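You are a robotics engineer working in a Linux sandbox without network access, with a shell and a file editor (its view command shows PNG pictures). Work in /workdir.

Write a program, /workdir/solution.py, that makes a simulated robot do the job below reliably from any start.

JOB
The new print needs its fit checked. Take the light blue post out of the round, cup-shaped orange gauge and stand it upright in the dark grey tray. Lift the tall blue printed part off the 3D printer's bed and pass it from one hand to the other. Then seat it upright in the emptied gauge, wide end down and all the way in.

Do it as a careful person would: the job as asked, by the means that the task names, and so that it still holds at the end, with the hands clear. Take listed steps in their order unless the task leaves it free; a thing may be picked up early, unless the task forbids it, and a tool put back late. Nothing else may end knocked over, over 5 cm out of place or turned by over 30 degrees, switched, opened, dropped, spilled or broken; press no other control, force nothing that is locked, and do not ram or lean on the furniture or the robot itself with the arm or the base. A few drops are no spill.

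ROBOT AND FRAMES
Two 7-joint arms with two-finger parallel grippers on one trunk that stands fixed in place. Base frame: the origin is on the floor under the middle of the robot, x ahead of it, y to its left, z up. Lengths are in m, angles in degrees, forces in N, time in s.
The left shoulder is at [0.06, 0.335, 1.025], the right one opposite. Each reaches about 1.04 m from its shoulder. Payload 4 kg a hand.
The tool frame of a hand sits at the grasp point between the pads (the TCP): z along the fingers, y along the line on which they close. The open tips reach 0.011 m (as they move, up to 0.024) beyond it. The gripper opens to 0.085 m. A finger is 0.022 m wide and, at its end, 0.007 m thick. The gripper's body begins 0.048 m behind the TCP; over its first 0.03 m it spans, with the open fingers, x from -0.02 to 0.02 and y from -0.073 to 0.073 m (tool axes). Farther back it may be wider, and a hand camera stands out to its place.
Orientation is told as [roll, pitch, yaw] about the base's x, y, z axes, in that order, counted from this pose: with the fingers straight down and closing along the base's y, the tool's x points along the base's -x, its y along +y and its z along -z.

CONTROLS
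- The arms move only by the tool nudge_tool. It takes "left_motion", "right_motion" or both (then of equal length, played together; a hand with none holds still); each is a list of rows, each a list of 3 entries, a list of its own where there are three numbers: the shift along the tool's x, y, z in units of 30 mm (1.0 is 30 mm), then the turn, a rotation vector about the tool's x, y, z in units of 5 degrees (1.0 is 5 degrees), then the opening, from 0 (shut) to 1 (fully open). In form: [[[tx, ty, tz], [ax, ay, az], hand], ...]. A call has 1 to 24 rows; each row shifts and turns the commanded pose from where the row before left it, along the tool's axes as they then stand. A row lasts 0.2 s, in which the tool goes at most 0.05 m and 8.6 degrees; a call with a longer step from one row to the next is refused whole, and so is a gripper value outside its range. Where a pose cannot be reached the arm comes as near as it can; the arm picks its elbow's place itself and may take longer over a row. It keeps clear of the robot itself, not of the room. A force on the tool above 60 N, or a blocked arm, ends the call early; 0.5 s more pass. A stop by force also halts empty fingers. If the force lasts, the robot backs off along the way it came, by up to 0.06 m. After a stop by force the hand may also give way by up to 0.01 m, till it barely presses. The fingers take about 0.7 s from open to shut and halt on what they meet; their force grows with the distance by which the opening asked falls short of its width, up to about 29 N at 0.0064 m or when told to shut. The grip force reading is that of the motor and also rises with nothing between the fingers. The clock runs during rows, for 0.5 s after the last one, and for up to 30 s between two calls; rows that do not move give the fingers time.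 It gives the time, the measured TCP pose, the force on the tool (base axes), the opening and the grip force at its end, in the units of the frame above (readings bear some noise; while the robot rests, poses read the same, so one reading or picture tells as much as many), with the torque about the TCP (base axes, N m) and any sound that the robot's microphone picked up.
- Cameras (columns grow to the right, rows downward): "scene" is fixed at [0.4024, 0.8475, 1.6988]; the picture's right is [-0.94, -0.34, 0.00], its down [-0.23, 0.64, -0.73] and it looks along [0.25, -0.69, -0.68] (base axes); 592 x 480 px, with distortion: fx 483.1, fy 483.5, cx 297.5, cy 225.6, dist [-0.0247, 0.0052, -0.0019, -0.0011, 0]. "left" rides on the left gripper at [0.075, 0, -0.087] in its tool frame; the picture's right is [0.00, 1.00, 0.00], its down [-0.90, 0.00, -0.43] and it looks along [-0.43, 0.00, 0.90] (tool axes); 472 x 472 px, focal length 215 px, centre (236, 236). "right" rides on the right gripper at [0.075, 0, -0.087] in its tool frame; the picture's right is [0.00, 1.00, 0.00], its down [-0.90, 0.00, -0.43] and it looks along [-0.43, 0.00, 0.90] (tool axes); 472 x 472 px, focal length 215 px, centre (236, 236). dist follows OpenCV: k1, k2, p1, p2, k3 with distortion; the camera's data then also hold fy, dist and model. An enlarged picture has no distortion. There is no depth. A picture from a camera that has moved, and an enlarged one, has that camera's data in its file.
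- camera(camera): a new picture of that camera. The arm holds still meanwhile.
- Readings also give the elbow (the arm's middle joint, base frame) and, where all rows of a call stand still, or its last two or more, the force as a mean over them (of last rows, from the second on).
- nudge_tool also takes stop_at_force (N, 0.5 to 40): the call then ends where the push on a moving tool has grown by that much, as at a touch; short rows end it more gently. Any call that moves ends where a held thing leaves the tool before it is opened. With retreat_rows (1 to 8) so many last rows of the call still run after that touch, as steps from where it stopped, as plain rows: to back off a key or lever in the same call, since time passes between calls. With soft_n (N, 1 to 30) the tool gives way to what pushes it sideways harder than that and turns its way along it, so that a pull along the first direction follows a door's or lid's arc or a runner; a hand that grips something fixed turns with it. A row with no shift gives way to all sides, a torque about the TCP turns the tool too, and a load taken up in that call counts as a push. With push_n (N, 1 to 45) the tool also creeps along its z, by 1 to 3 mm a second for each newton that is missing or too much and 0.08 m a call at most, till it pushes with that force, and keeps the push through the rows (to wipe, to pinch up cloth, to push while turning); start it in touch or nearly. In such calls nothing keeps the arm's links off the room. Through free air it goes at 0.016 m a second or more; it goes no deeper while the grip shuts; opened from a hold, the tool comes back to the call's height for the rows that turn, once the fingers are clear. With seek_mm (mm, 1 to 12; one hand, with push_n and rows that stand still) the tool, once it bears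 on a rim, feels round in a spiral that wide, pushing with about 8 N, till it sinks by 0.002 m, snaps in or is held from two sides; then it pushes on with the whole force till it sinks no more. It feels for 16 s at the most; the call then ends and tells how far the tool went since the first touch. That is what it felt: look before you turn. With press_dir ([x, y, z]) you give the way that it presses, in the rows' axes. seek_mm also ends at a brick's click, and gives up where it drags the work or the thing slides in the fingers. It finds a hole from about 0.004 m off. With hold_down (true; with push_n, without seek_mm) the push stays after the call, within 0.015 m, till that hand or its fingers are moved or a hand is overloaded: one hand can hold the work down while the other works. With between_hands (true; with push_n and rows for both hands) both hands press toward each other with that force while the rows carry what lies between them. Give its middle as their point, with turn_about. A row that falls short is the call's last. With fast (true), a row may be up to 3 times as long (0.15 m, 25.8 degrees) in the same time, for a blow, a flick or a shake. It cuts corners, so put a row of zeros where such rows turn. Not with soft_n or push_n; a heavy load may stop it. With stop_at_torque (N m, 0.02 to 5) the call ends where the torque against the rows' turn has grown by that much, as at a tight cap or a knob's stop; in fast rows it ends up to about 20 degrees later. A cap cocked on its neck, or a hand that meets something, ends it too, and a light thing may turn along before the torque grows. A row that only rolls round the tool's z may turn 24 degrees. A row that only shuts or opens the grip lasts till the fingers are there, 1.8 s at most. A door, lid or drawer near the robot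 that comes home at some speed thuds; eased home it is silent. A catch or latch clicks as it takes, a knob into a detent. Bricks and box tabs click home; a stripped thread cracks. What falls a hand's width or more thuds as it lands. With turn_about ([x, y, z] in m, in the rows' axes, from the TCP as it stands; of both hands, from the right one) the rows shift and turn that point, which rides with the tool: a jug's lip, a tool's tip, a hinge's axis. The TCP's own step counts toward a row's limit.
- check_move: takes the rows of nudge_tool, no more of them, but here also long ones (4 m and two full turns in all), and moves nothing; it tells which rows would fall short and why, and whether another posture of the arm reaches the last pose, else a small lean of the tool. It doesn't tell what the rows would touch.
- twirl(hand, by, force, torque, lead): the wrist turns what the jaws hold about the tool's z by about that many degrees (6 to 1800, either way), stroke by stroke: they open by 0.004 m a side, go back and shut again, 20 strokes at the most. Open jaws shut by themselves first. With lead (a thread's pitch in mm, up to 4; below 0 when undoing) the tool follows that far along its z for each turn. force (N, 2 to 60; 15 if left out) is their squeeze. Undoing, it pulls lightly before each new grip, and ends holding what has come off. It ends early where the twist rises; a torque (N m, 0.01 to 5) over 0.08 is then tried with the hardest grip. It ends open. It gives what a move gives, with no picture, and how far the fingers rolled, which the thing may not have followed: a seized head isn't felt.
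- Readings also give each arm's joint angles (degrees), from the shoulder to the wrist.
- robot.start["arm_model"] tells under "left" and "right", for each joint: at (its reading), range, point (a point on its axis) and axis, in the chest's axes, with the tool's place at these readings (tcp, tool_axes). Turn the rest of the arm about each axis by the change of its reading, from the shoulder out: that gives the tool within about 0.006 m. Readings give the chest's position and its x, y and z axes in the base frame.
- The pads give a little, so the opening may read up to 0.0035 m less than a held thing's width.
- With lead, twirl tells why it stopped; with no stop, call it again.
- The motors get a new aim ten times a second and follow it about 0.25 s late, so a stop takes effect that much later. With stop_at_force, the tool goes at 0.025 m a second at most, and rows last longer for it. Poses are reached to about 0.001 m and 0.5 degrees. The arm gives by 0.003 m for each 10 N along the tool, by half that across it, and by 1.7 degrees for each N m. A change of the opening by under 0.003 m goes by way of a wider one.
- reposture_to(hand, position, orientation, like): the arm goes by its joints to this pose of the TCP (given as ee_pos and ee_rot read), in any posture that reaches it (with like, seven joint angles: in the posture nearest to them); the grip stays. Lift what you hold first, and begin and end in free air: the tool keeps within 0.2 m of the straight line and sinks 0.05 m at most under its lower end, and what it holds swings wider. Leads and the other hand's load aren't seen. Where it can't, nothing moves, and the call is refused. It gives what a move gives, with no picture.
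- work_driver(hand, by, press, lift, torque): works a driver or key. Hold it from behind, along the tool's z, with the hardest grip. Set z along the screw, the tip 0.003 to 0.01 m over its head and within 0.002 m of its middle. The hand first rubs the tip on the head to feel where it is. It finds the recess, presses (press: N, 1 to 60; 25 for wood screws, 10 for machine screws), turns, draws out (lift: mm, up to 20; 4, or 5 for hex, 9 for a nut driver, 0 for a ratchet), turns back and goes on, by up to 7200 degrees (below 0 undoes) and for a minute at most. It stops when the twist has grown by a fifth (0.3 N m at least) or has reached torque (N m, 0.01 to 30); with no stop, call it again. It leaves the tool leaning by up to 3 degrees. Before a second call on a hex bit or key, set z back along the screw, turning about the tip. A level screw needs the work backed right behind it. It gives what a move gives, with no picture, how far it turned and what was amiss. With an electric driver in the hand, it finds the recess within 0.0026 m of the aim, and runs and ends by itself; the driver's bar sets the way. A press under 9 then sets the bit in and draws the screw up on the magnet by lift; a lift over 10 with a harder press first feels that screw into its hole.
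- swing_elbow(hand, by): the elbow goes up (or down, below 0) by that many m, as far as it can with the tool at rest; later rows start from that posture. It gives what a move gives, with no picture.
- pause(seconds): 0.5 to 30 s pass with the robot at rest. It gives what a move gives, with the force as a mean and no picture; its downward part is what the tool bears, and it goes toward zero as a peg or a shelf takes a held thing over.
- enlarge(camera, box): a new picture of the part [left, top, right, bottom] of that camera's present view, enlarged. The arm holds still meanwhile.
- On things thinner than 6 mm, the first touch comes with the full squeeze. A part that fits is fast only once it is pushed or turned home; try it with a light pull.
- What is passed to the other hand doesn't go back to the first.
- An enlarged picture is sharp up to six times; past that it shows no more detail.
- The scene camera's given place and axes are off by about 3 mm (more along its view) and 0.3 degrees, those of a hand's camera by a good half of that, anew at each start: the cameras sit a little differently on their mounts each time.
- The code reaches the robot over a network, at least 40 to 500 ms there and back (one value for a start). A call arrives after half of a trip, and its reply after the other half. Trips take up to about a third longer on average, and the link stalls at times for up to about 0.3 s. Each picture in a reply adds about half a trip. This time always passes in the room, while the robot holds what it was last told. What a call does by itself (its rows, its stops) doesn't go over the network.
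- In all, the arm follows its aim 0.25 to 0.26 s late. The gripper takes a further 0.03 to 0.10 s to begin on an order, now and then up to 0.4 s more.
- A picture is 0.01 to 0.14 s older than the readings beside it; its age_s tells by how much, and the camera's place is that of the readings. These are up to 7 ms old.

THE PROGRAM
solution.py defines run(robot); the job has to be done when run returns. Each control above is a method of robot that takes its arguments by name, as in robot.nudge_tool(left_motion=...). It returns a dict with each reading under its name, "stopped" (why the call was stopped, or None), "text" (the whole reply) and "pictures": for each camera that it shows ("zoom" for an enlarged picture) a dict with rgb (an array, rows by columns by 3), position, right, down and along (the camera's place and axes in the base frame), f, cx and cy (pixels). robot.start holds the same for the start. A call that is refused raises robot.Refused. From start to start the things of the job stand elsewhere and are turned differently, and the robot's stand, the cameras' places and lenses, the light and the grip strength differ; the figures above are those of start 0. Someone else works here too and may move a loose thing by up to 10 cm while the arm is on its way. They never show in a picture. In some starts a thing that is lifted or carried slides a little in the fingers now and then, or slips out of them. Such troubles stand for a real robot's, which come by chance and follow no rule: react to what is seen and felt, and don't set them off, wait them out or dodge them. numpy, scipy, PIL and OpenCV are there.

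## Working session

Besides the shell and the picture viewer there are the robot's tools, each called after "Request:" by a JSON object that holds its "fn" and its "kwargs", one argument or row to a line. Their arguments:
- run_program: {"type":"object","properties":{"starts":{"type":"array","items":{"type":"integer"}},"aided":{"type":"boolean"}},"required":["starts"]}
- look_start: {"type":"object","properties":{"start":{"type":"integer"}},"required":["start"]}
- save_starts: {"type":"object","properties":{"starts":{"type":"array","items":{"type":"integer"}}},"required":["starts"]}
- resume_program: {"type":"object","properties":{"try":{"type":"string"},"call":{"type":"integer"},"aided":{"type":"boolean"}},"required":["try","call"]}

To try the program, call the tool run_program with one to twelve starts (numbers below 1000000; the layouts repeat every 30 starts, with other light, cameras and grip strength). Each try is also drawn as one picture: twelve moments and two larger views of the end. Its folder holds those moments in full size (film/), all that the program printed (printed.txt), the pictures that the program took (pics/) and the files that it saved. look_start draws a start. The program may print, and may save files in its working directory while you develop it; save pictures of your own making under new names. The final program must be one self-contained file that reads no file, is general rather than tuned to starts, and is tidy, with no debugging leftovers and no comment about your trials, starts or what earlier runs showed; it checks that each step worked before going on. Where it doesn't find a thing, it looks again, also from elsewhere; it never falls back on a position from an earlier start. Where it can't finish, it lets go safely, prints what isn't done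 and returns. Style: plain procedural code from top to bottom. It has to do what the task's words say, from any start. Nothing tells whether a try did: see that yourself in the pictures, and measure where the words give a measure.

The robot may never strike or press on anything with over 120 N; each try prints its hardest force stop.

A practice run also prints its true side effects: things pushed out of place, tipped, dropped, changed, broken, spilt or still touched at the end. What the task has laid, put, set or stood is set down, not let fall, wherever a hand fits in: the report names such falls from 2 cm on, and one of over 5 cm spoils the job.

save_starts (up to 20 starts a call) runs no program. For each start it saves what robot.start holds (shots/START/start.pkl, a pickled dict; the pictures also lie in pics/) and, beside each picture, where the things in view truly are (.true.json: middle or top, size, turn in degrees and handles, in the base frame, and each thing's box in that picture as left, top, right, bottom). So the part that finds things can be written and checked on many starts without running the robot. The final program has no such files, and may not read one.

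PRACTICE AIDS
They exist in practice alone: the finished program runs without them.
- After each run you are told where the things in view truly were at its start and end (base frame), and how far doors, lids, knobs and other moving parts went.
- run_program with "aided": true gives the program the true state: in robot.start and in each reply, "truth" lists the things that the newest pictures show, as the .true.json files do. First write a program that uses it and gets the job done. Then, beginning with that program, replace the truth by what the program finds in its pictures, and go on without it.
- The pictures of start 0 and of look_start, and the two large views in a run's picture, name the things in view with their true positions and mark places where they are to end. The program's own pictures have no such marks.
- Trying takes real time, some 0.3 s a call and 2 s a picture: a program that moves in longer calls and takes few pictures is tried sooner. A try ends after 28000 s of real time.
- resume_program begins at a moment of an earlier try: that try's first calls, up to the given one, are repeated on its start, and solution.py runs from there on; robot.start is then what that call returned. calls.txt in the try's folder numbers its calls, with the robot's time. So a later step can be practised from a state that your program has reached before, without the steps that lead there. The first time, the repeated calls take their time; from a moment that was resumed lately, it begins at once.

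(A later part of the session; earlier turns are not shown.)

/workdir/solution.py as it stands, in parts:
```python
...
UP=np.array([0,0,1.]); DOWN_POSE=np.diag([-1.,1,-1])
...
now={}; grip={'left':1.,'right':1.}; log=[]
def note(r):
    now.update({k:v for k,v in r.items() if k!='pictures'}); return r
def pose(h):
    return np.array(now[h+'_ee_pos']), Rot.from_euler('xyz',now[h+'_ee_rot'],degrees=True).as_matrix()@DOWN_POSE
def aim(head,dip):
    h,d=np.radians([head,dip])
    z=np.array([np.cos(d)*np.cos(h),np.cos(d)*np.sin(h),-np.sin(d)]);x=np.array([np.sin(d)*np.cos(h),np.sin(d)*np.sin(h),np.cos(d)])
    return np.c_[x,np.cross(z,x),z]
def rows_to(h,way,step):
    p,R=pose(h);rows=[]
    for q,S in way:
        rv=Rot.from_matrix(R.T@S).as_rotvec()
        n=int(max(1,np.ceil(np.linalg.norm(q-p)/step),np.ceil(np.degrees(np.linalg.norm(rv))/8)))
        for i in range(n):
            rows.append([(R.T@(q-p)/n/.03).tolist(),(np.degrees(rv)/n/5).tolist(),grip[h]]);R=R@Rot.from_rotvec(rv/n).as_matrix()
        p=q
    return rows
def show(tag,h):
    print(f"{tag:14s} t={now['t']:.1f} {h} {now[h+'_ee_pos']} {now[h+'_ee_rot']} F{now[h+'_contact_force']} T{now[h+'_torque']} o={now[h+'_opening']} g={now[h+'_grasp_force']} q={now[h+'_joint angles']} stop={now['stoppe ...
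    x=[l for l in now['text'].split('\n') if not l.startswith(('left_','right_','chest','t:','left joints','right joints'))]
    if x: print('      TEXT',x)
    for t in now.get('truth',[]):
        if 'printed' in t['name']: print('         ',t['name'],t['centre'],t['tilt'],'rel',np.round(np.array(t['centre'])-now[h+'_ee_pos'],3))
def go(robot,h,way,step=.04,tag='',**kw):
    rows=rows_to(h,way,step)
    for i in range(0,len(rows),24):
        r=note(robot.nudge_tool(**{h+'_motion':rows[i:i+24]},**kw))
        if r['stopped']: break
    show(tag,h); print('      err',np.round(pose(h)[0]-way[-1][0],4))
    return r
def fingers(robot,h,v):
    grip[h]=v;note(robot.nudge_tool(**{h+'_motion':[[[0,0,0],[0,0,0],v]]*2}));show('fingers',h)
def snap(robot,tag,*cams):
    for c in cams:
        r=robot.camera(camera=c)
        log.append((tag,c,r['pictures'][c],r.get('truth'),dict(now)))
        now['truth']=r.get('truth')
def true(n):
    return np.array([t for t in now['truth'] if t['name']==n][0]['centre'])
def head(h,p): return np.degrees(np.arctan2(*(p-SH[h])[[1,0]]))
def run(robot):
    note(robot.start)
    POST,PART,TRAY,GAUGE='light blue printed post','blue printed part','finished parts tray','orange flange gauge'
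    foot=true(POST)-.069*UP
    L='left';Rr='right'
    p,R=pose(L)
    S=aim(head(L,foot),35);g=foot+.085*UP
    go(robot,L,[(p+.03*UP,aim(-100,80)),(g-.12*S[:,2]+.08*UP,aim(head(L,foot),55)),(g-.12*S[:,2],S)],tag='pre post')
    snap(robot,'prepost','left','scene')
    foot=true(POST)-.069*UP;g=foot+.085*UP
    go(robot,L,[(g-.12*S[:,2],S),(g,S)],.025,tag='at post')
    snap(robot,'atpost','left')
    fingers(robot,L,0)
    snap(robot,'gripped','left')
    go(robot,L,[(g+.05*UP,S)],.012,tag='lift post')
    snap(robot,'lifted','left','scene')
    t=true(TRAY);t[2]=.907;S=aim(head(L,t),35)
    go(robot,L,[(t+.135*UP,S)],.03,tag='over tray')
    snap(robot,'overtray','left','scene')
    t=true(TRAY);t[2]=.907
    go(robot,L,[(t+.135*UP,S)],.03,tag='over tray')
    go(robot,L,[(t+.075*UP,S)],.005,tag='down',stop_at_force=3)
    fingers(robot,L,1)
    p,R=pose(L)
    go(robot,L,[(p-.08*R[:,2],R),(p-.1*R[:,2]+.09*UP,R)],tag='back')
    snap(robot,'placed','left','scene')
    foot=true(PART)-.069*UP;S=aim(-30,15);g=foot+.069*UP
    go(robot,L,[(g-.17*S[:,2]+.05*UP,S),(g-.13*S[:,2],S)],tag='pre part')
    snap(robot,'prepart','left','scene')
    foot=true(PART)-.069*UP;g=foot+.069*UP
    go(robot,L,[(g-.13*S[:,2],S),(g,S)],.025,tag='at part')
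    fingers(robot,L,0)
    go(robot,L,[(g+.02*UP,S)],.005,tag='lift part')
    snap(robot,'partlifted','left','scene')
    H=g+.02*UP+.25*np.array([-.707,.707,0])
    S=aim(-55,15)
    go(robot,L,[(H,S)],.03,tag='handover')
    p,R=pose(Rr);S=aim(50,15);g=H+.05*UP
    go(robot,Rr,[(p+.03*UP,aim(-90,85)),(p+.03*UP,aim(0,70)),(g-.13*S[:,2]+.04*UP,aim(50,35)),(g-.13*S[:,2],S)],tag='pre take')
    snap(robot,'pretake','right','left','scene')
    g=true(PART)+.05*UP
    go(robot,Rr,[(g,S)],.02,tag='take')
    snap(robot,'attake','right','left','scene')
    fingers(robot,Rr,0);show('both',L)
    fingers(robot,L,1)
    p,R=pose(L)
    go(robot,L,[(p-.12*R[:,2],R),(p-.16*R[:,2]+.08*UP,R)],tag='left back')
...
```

Request:
{"fn": "run_program", "kwargs": {
  "starts": [0],
  "aided": true
}}

```text
start 0: the program ran to its end; ended at 74 s after 57 calls; force stops 0; side effects: blue part was dropped, not set down; picture: runs/004_start0/film.png
truly, at the start (base frame, m): light blue printed post middle [0.594, 0.24, 0.975], turned 45.0 degrees; finished parts tray middle [0.79, 0.439, 0.914], turned -8.0 degrees; blue printed part middle [0.917, 0.021, 1.058], turned 45.0 degrees; orange flange gauge middle [0.594, 0.24, 0.915], turned 45.0 degrees; laptop middle [0.598, -0.26, 0.91], turned 45.0 degrees; rubber stamp middle [0.3, -0.378, 0.939], turned 45.0 degrees; near touch panel middle [0.294, 0.579, 0.919], turned 49.0 degrees
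truly, at the end (base frame, m): light blue printed post middle [0.789, 0.439, 0.973], turned 63.0 degrees; finished parts tray middle [0.79, 0.439, 0.914], turned -8.0 degrees; blue printed part middle [0.737, 0.199, 0.969], turned 24.0 degrees; orange flange gauge middle [0.593, 0.241, 0.915], turned 45.0 degrees; laptop middle [0.598, -0.26, 0.91], turned 45.0 degrees; left airtight box clip middle [0.775, 0.678, 0.961], turned to 0.0 degrees (shut 0.0, open 95.0)
truly, parts that move: print bed slides from 0 (shut) to 170 (open) mm: 0 at the start, 0 to 0 on the way, 0 at the end; left airtight box clip turns from 0 (shut) to 95 (open) degrees: 0 at the start, 0 to 0 on the way, 0 at the end; gantry cable chain slides from 0 (shut) to 85 (open) mm: 0 at the start, 0 to 0 on the way, 0 at the end; print head slides from 0 (shut) to 110 (open) mm: 0 at the start, 0 to 0 on the way, 0 at the end; bed cable chain slides from 0 (shut) to 85 (open) mm: 0 at the start, 0 to 0 on the way, 0 at the end; printer gantry slides from 0 (shut) to 168 (open) mm: 0 at the start, 0 to 0.1 on the way, 0.1 at the end; head cable chain slides from 0 (shut) to 55 (open) mm: 0 at the start, 0 to 0 on the way, 0 at the end
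06, 1.1909] [-4.7, 3.8, 57.6] F[0.2, 0.6, -0.5] T[0.01, -0.02, -0.01] o=0.0 g=22.7 q=[23.8, 35.9, -60.9, 42.7, 38.7, 117.9, 175.6] stop=None
      TEXT ['right hand out of reach, approached as far as the arm can: row 4 (row 4: joint 6, 7 at its end (1 is at the shoulder); short by 0.018 m and 0.0 degrees)']
          light blue printed post [0.789, 0.439, 0.973] 0 rel [ 0.374  0.45  -0.218]
          blue printed part [0.737, 0.199, 0.969] 0 rel [ 0.322  0.21  -0.222]
      err [-0.1781 -0.2516  0.1249]
align          t=67.1 right [0.4107, -0.0111, 1.1892] [-7.2, 3.6, 60.3] F[0.2, -0.6, 1.0] T[-0.04, 0.02, 0.0] o=0.0 g=22.8 q=[22.7, 35.8, -66.3, 46.2, 43.0, 117.4, 175.1] stop=None
      TEXT ['right hand out of reach, approached as far as the arm can: row 1 (row 1: joint 6, 7 at its end (1 is at the shoulder); short by 0.003 m and 4.0 degrees)']
          light blue printed post [0.789, 0.439, 0.973] 0 rel [ 0.378  0.45  -0.216]
          blue printed part [0.737, 0.199, 0.969] 0 rel [ 0.326  0.21  -0.22 ]
      err [ 0.1398 -0.0425 -0.0017]
down           t=69.4 right [0.406, -0.009, 1.1863] [-10.8, 3.8, 65.1] F[0.8, -0.3, -0.2] T[0.0, -0.05, 0.0] o=0.0 g=22.8 q=[22.3, 36.1, -71.7, 50.2, 48.4, 117.0, 175.9] stop=None
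      TEXT ['right hand out of reach, approached as far as the arm can: row 1 (row 1: joint 6, 7 at its end (1 is at the shoulder); short by 0.005 m and 4.0 degrees)']
          light blue printed post [0.789, 0.439, 0.973] 0 rel [ 0.383  0.448 -0.213]
          blue printed part [0.737, 0.199, 0.969] 0 rel [ 0.331  0.208 -0.217]
      err [ 0.1351 -0.0404  0.0554]
fingers        t=72.0 right [0.4062, -0.009, 1.186] [-10.8, 3.8, 65.1] F[-0.8, 0.0, 0.2] T[0.0, 0.01, 0.04] o=0.085 g=0.0 q=[22.3, 36.1, -71.7, 50.3, 48.4, 117.0, 175.9] stop=None
          light blue printed post [0.789, 0.439, 0.973] 0 rel [ 0.383  0.448 -0.213]
          blue printed part [0.737, 0.199, 0.969] 0 rel [ 0.331  0.208 -0.217]
back           t=73.0 right [0.4049, -0.0088, 1.189] [-11.1, 3.5, 65.1] F[0.0, 0.5, 0.1] T[-0.03, -0.01, 0.0] o=0.085 g=0.0 q=[22.3, 35.7, -71.8, 50.4, 48.4, 116.9, 175.8] stop=None
      TEXT ['right hand out of reach, approached as far as the arm can: row 1 (row 1: joint 6, 7 at its end (1 is at the shoulder); short by 0.031 m and 0.0 degrees)']
          light blue printed post [0.789, 0.439, 0.973] 0 rel [ 0.384  0.448 -0.216]
          blue printed part [0.737, 0.199, 0.969] 0 rel [ 0.332  0.208 -0.22 ]
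      err [ 0.0158 -0.0164 -0.1746]
```

```bash
cd /workdir; cut -c1-260 runs/004_start0/printed.txt
```

```text
pre post       t=8.1 left [0.497, 0.2564, 1.0576] [-0.1, 55.0, 169.8] F[0.5, -0.1, -0.7] T[-0.01, 0.0, -0.02] o=0.0852 g=0.1 q=[31.9, -7.4, 20.8, 138.2, -21.5, -6.8, 22.9] stop=None
          light blue printed post [0.594, 0.24, 0.975] 0 rel [ 0.097 -0.016 -0.083]
          blue printed part [0.917, 0.021, 1.058] 0 rel [ 0.42  -0.235  0.   ]
      err [-0.0002 -0.0008 -0.0022]
at post        t=11.9 left [0.5949, 0.2413, 0.9919] [-0.1, 54.9, 169.8] F[0.4, 0.9, 0.1] T[0.01, 0.02, 0.0] o=0.0852 g=0.1 q=[43.9, 18.5, 44.0, 131.5, 34.6, -25.6, -37.4] stop=None
          light blue printed post [0.594, 0.24, 0.975] 0 rel [-0.001 -0.001 -0.017]
          blue printed part [0.917, 0.021, 1.058] 0 rel [ 0.322 -0.22   0.066]
      err [0.0009 0.0013 0.0009]
fingers        t=14.2 left [0.5952, 0.241, 0.9928] [-0.2, 55.0, 169.8] F[0.7, -0.6, 0.5] T[0.04, 0.01, -0.01] o=0.0313 g=28.9 q=[44.0, 18.3, 44.0, 131.4, 34.5, -25.5, -37.4] stop=None
          light blue printed post [0.594, 0.241, 0.975] 0 rel [-0.001  0.    -0.018]
          blue printed part [0.917, 0.021, 1.058] 0 rel [ 0.322 -0.22   0.065]
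lift post      t=16.6 left [0.5935, 0.2406, 1.0416] [-0.1, 55.0, 169.8] F[0.4, 0.3, -1.0] T[-0.02, 0.04, 0.03] o=0.0313 g=29.1 q=[42.9, 9.6, 39.2, 127.0, 40.3, -12.9, -41.1] stop=None
          light blue printed post [0.593, 0.241, 1.024] 0 rel [-0.001  0.    -0.018]
          blue printed part [0.917, 0.021, 1.058] 0 rel [ 0.324 -0.22   0.016]
      err [-0.0005  0.0006  0.0006]
over tray      t=20.6 left [0.7897, 0.4388, 1.0419] [0.6, 54.7, -171.6] F[0.0, -0.2, -0.6] T[-0.01, 0.03, 0.02] o=0.0313 g=28.7 q=[8.1, 32.5, 26.8, 91.1, 101.4, -14.1, -109.6] stop=None
          light blue printed post [0.789, 0.439, 1.024] 1 rel [-0.001  0.    -0.018]
          blue printed part [0.917, 0.021, 1.058] 0 rel [ 0.127 -0.418  0.016]
      err [-0.0003 -0.0002 -0.0001]
over tray      t=22.7 left [0.7901, 0.4386, 1.0418] [-0.4, 55.1, -171.9] F[-1.3, -0.2, -1.0] T[-0.02, 0.02, 0.0] o=0.0313 g=28.3 q=[8.3, 32.4, 26.1, 91.4, 100.2, -12.4, -108.3] stop=None
          light blue printed post [0.789, 0.438, 1.024] 0 rel [-0.001 -0.001 -0.018]
          blue printed part [0.917, 0.021, 1.058] 0 rel [ 0.127 -0.418  0.016]
      err [ 0.0001 -0.0004 -0.0002]
down           t=26.0 left [0.7901, 0.4387, 0.9909] [-0.3, 55.1, -172.2] F[-0.5, 1.2, 0.8] T[-0.06, 0.03, 0.01] o=0.0313 g=28.8 q=[8.5, 36.8, 27.1, 95.2, 66.4, -14.7, -75.6] stop=stopped in row 12 (left hand): the force on the tool changed by as much as was as
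      TEXT ["stopped in row 12 (left hand): the force on the tool changed by as much as was asked; the commanded pose now lies on the row's line, as far along as the tool got"]
          light blue printed post [0.789, 0.439, 0.973] 0 rel [-0.001  0.    -0.018]
          blue printed part [0.917, 0.021, 1.058] 0 rel [ 0.127 -0.418  0.067]
      err [ 0.0001 -0.0003  0.0089]
fingers        t=27.9 left [0.7901, 0.4387, 0.9906] [-0.3, 55.0, -172.2] F[0.0, 0.0, -0.1] T[-0.02, -0.02, -0.04] o=0.0853 g=0.0 q=[8.5, 36.8, 27.0, 95.2, 66.6, -14.6, -75.7] stop=None
          light blue printed post [0.789, 0.439, 0.973] 0 rel [-0.001  0.    -0.018]
          blue printed part [0.917, 0.021, 1.058] 0 rel [ 0.127 -0.418  0.067]
back           t=30.5 left [0.707, 0.4268, 1.1379] [-0.3, 55.0, -172.2] F[-0.2, -0.5, 0.4] T[0.01, 0.06, 0.01] o=0.0853 g=0.0 q=[26.9, 18.2, 47.7, 97.9, 126.0, -20.8, -132.5] stop=None
          light blue printed post [0.789, 0.439, 0.973] 0 rel [ 0.082  0.012 -0.165]
          blue printed part [0.917, 0.021, 1.058] 0 rel [ 0.21  -0.406 -0.08 ]
      err [-0.002  -0.0003 -0.0001]
pre part       t=34.8 left [0.8094, 0.0834, 1.0936] [-0.2, 75.3, 149.6] F[-0.8, -0.6, 1.0] T[0.0, 0.01, -0.04] o=0.0853 g=0.0 q=[25.5, 37.6, 23.3, 91.6, 46.8, -36.8, -49.1] stop=None
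          light blue printed post [0.789, 0.439, 0.973] 0 rel [-0.02   0.356 -0.121]
          blue printed part [0.917, 0.021, 1.058] 0 rel [ 0.108 -0.062 -0.036]
      err [ 0.0011 -0.0004  0.002 ]
at part        t=38.1 left [0.9184, 0.0227, 1.0577] [1.3, 75.0, 151.6] F[0.9, 0.5, 0.4] T[0.06, 0.01, -0.03] o=0.0853 g=0.1 q=[22.9, 53.8, 18.0, 63.2, 55.8, -25.0, -63.6] stop=None
          light blue printed post [0.789, 0.439, 0.973] 0 rel [-0.129  0.416 -0.085]
          blue printed part [0.917, 0.021, 1.058] 0 rel [-0.001 -0.002  0.   ]
      err [ 0.0014  0.0017 -0.0003]
fingers        t=39.9 left [0.9179, 0.0223, 1.058] [1.2, 75.0, 151.5] F[-0.3, 0.3, 0.1] T[0.05, 0.0, -0.01] o=0.0311 g=28.9 q=[23.0, 53.7, 18.1, 63.4, 55.6, -25.1, -63.4] stop=None
          light blue printed post [0.789, 0.439, 0.973] 0 rel [-0.129  0.417 -0.085]
          blue printed part [0.918, 0.022, 1.058] 0 rel [ 0. -0.  0.]
lift part      t=41.8 left [0.9179, 0.02, 1.0785] [-1.7, 74.9, 148.2] F[-0.4, -0.4, -0.1] T[0.03, -0.03, -0.01] o=0.0311 g=29.8 q=[22.2, 52.4, 16.4, 61.7, 62.0, -23.3, -67.9] stop=None
          light blue printed post [0.789, 0.439, 0.973] 0 rel [-0.129  0.419 -0.106]
          blue printed part [0.918, 0.02, 1.078] 1 rel [ 0.  0. -0.]
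      err [ 0.0009 -0.001   0.0005]
handover       t=45.4 left [0.7385, 0.1991, 1.0776] [0.4, 75.1, 125.5] F[0.2, 0.1, -0.7] T[-0.03, 0.04, 0.01] o=0.0311 g=28.4 q=[-2.0, 40.4, 17.9, 88.0, 81.8, -72.7, -56.3] stop=None
          light blue printed post [0.789, 0.439, 0.973] 0 rel [ 0.05   0.24  -0.105]
          blue printed part [0.739, 0.199, 1.077] 0 rel [ 0.    -0.    -0.001]
      err [-0.0018  0.0014 -0.0004]
pre take       t=49.4 right [0.3675, -0.0847, 1.2255] [-2.8, 4.0, 55.2] F[0.7, -0.2, -0.7] T[0.04, -0.02, -0.01] o=0.0851 g=0.0 q=[8.4, 25.3, -65.4, 53.6, 27.6, 117.4, 175.3] stop=None
      TEXT ['right hand out of reach, approached as far as the arm can: row 1 (row 1: joint 6, 7 at its end (1 is at the shoulder); short by 0.018 m and 4.0 degrees)']
          light blue printed post [0.789, 0.439, 0.973] 0 rel [ 0.422  0.524 -0.253]
          blue printed part [0.739, 0.199, 1.077] 0 rel [ 0.372  0.284 -0.149]
      err [-0.292  -0.1863  0.0639]
take           t=52.0 right [0.3703, -0.0819, 1.2236] [-3.9, 3.8, 56.7] F[0.3, -1.2, -0.7] T[0.03, -0.04, -0.01] o=0.0851 g=0.2 q=[8.7, 26.0, -67.5, 53.9, 30.0, 117.4, 175.6] stop=None
      TEXT ['right hand out of reach, approached as far as the arm can: row 1 (row 1: joint 6, 7 at its end (1 is at the shoulder); short by 0.015 m and 5.0 degrees)']
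          light blue printed post [0.789, 0.439, 0.973] 0 rel [ 0.419  0.521 -0.251]
          blue printed part [0.739, 0.199, 1.077] 0 rel [ 0.369  0.281 -0.147]
      err [-0.3687 -0.2809  0.0966]
fingers        t=56.0 right [0.3701, -0.0817, 1.2233] [-3.8, 3.9, 56.7] F[0.8, -0.7, -0.2] T[-0.03, -0.02, -0.02] o=0.0 g=23.1 q=[8.7, 26.1, -67.4, 53.9, 29.9, 117.4, 175.5] stop=None
          light blue printed post [0.789, 0.439, 0.973] 0 rel [ 0.419  0.521 -0.25 ]
          blue printed part [0.739, 0.199, 1.077] 0 rel [ 0.369  0.281 -0.146]
both           t=56.0 left [0.7384, 0.199, 1.0771] [0.5, 75.1, 125.5] F[-0.2, -1.0, -1.5] T[-0.02, -0.02, 0.01] o=0.0311 g=29.0 q=[-2.0, 40.4, 17.9, 88.0, 81.8, -72.8, -56.3] stop=None
          light blue printed post [0.789, 0.439, 0.973] 0 rel [ 0.051  0.24  -0.104]
          blue printed part [0.739, 0.199, 1.077] 0 rel [ 0.001  0.    -0.   ]
fingers        t=57.9 left [0.7384, 0.199, 1.0774] [0.5, 75.2, 125.5] F[0.4, -0.4, 0.4] T[0.0, -0.01, -0.01] o=0.0846 g=0.0 q=[-2.0, 40.4, 17.9, 88.0, 81.8, -72.8, -56.3] stop=None
      TEXT ['heard: thud']
          light blue printed post [0.789, 0.439, 0.973] 0 rel [ 0.051  0.24  -0.104]
          blue printed part [0.737, 0.199, 0.969] 0 rel [-0.001  0.    -0.108]
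left back      t=60.1 left [0.65, 0.3256, 1.1969] [0.6, 75.0, 125.7] F[-0.2, 0.1, -0.4] T[-0.05, 0.03, -0.05] o=0.0846 g=0.0 q=[-15.8, 27.9, 21.9, 86.1, 94.8, -88.4, -68.0] stop=None
          light blue printed post [0.789, 0.439, 0.973] 0 rel [ 0.139  0.113 -0.224]
          blue printed part [0.737, 0.199, 0.969] 0 rel [ 0.087 -0.127 -0.228]
      err [ 0.0003 -0.0001 -0.0014]
over gauge     t=64.4 right [0.4149, -0.0106, 1.1909] [-4.7, 3.8, 57.6] F[0.2, 0.6, -0.5] T[0.01, -0.02, -0.01] o=0.0 g=22.7 q=[23.8, 35.9, -60.9, 42.7, 38.7, 117.9, 175.6] stop=None
      TEXT ['right hand out of reach, approached as far as the arm can: row 4 (row 4: joint 6, 7 at its end (1 is at the shoulder); short by 0.018 m and 0.0 degrees)']
          light blue printed post [0.789, 0.439, 0.973] 0 rel [ 0.374  0.45  -0.218]
          blue printed part [0.737, 0.199, 0.969] 0 rel [ 0.322  0.21  -0.222]
      err [-0.1781 -0.2516  0.1249]
align          t=67.1 right [0.4107, -0.0111, 1.1892] [-7.2, 3.6, 60.3] F[0.2, -0.6, 1.0] T[-0.04, 0.02, 0.0] o=0.0 g=22.8 q=[22.7, 35.8, -66.3, 46.2, 43.0, 117.4, 175.1] stop=None
      TEXT ['right hand out of reach, approached as far as the arm can: row 1 (row 1: joint 6, 7 at its end (1 is at the shoulder); short by 0.003 m and 4.0 degrees)']
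          light blue printed post [0.789, 0.439, 0.973] 0 rel [ 0.378  0.45  -0.216]
          blue printed part [0.737, 0.199, 0.969] 0 rel [ 0.326  0.21  -0.22 ]
      err [ 0.1398 -0.0425 -0.0017]
down           t=69.4 right [0.406, -0.009, 1.1863] [-10.8, 3.8, 65.1] F[0.8, -0.3, -0.2] T[0.0, -0.05, 0.0] o=0.0 g=22.8 q=[22.3, 36.1, -71.7, 50.2, 48.4, 117.0, 175.9] stop=None
      TEXT ['right hand out of reach, approached as far as the arm can: row 1 (row 1: joint 6, 7 at its end (1 is at the shoulder); short by 0.005 m and 4.0 degrees)']
          light blue printed post [0.789, 0.439, 0.973] 0 rel [ 0.383  0.448 -0.213]
          blue printed part [0.737, 0.199, 0.969] 0 rel [ 0.331  0.208 -0.217]
      err [ 0.1351 -0.0404  0.0554]
fingers        t=72.0 right [0.4062, -0.009, 1.186] [-10.8, 3.8, 65.1] F[-0.8, 0.0, 0.2] T[0.0, 0.01, 0.04] o=0.085 g=0.0 q=[22.3, 36.1, -71.7, 50.3, 48.4, 117.0, 175.9] stop=None
          light blue printed post [0.789, 0.439, 0.973] 0 rel [ 0.383  0.448 -0.213]
          blue printed part [0.737, 0.199, 0.969] 0 rel [ 0.331  0.208 -0.217]
back           t=73.0 right [0.4049, -0.0088, 1.189] [-11.1, 3.5, 65.1] F[0.0, 0.5, 0.1] T[-0.03, -0.01, 0.0] o=0.085 g=0.0 q=[22.3, 35.7, -71.8, 50.4, 48.4, 116.9, 175.8] stop=None
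      TEXT ['right hand out of reach, approached as far as the arm can: row 1 (row 1: joint 6, 7 at its end (1 is at the shoulder); short by 0.031 m and 0.0 degrees)']
          light blue printed post [0.789, 0.439, 0.973] 0 rel [ 0.384  0.448 -0.216]
          blue printed part [0.737, 0.199, 0.969] 0 rel [ 0.332  0.208 -0.22 ]
      err [ 0.0158 -0.0164 -0.1746]
```

View /workdir/runs/004_start0/film.png

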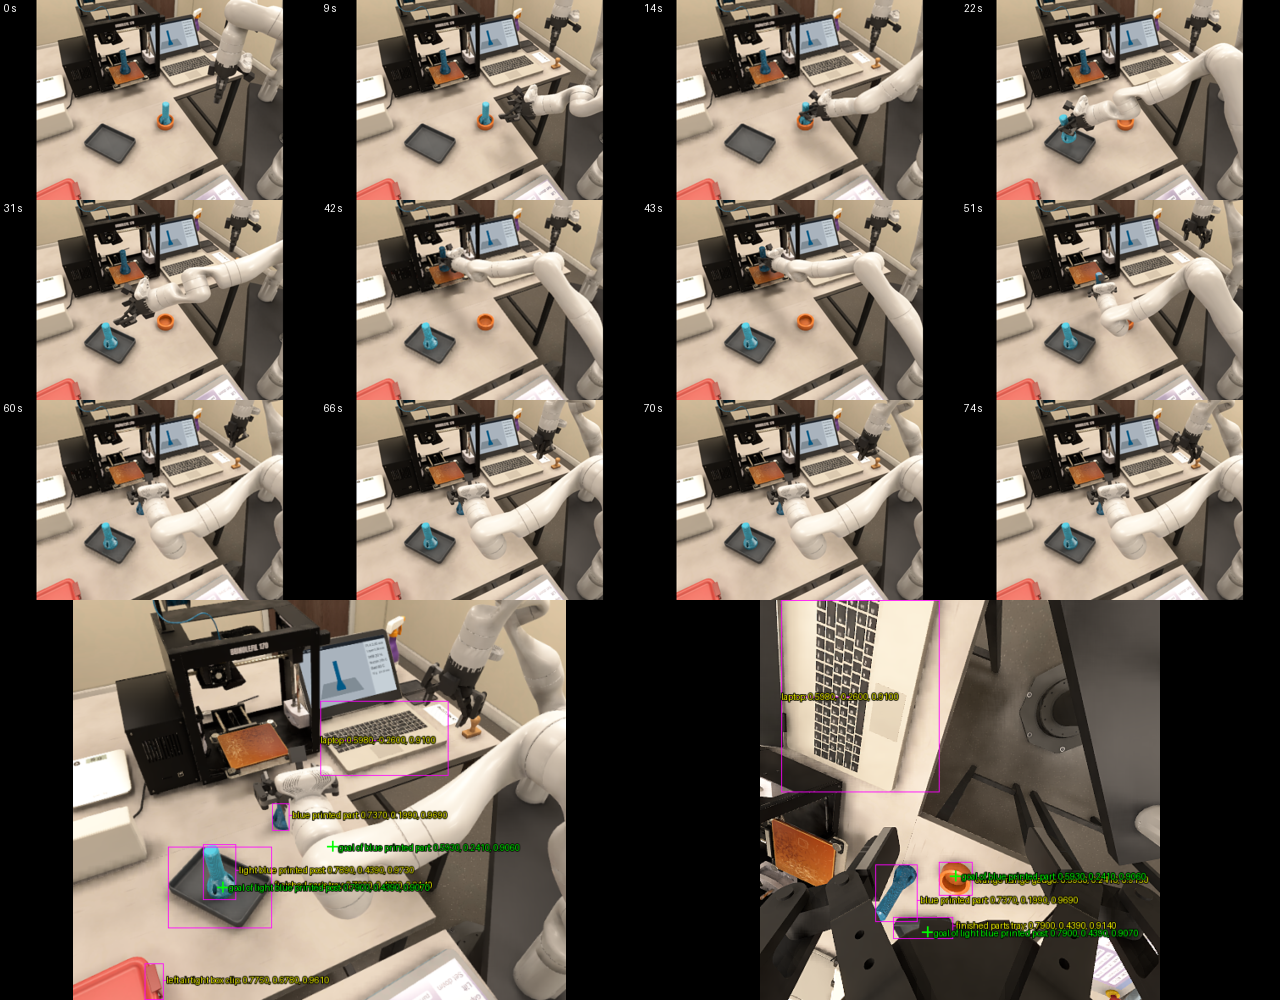

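```bash
cd /workdir; python3 - <<'E'
s=open('solution.py').read()
s=s.replace("(p+.03*UP,aim(-90,85)),(p+.03*UP,aim(0,70)),","(p+.03*UP,aim(100,75)),")
s=s.replace("S=aim(head(L,foot),35);g=foot+.085*UP","S=aim(head(L,foot)-30,35);g=foot+.085*UP")
s=s.replace("aim(head(L,foot),55)","aim(head(L,foot)-30,55)")
s=s.replace("S=aim(head(L,t),35)","S=aim(head(L,t)-20,35)")
# commanded pose tracking
s=s.replace("    p,R=pose(h);rows=[]\n","    p,R=cmd.get(h) or pose(h);rows=[]\n")
s=s.replace("now={};","now={}; cmd={};")
s=s.replace("    show(tag,h); print(","    cmd[h]=pose(h) if r['stopped'] or 'reach' in r['text'] else way[-1]\n    show(tag,h); print(")
s=s.replace("    fingers(robot,L,1)\n    p,R=pose(L)\n    go(robot,L,[(p-.12","    if now['right_opening']<.02: return\n    fingers(robot,L,1)\n    p,R=pose(L)\n    go(robot,L,[(p-.12")
s=s.replace("def run(robot):\n","def run(robot):\n    try: job(robot)\n    finally: pickle.dump(log,open('log.pkl','wb'))\ndef job(robot):\n")
s=s.replace("if 'printed' in t['name']:","if 'printed' in t['name'] or 'gauge' in t['name'] or 'tray' in t['name']:")
s=s.replace("        now['truth']=r.get('truth')\n","        now['truth']=r.get('truth')\n    for t in now['truth']: known[t['name']]=t\n")
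s=s.replace("[t for t in now['truth'] if t['name']==n][0]['centre']","known[n]['centre']")
s=s.replace("now={};","now={}; known={};")
s=s.replace("if k!='pictures'}); return r","if k!='pictures'}); known.update({t['name']:t for t in r.get('truth',[])}); return r")
open('solution.py','w').write(s)
E
```

```text
(no output)
```

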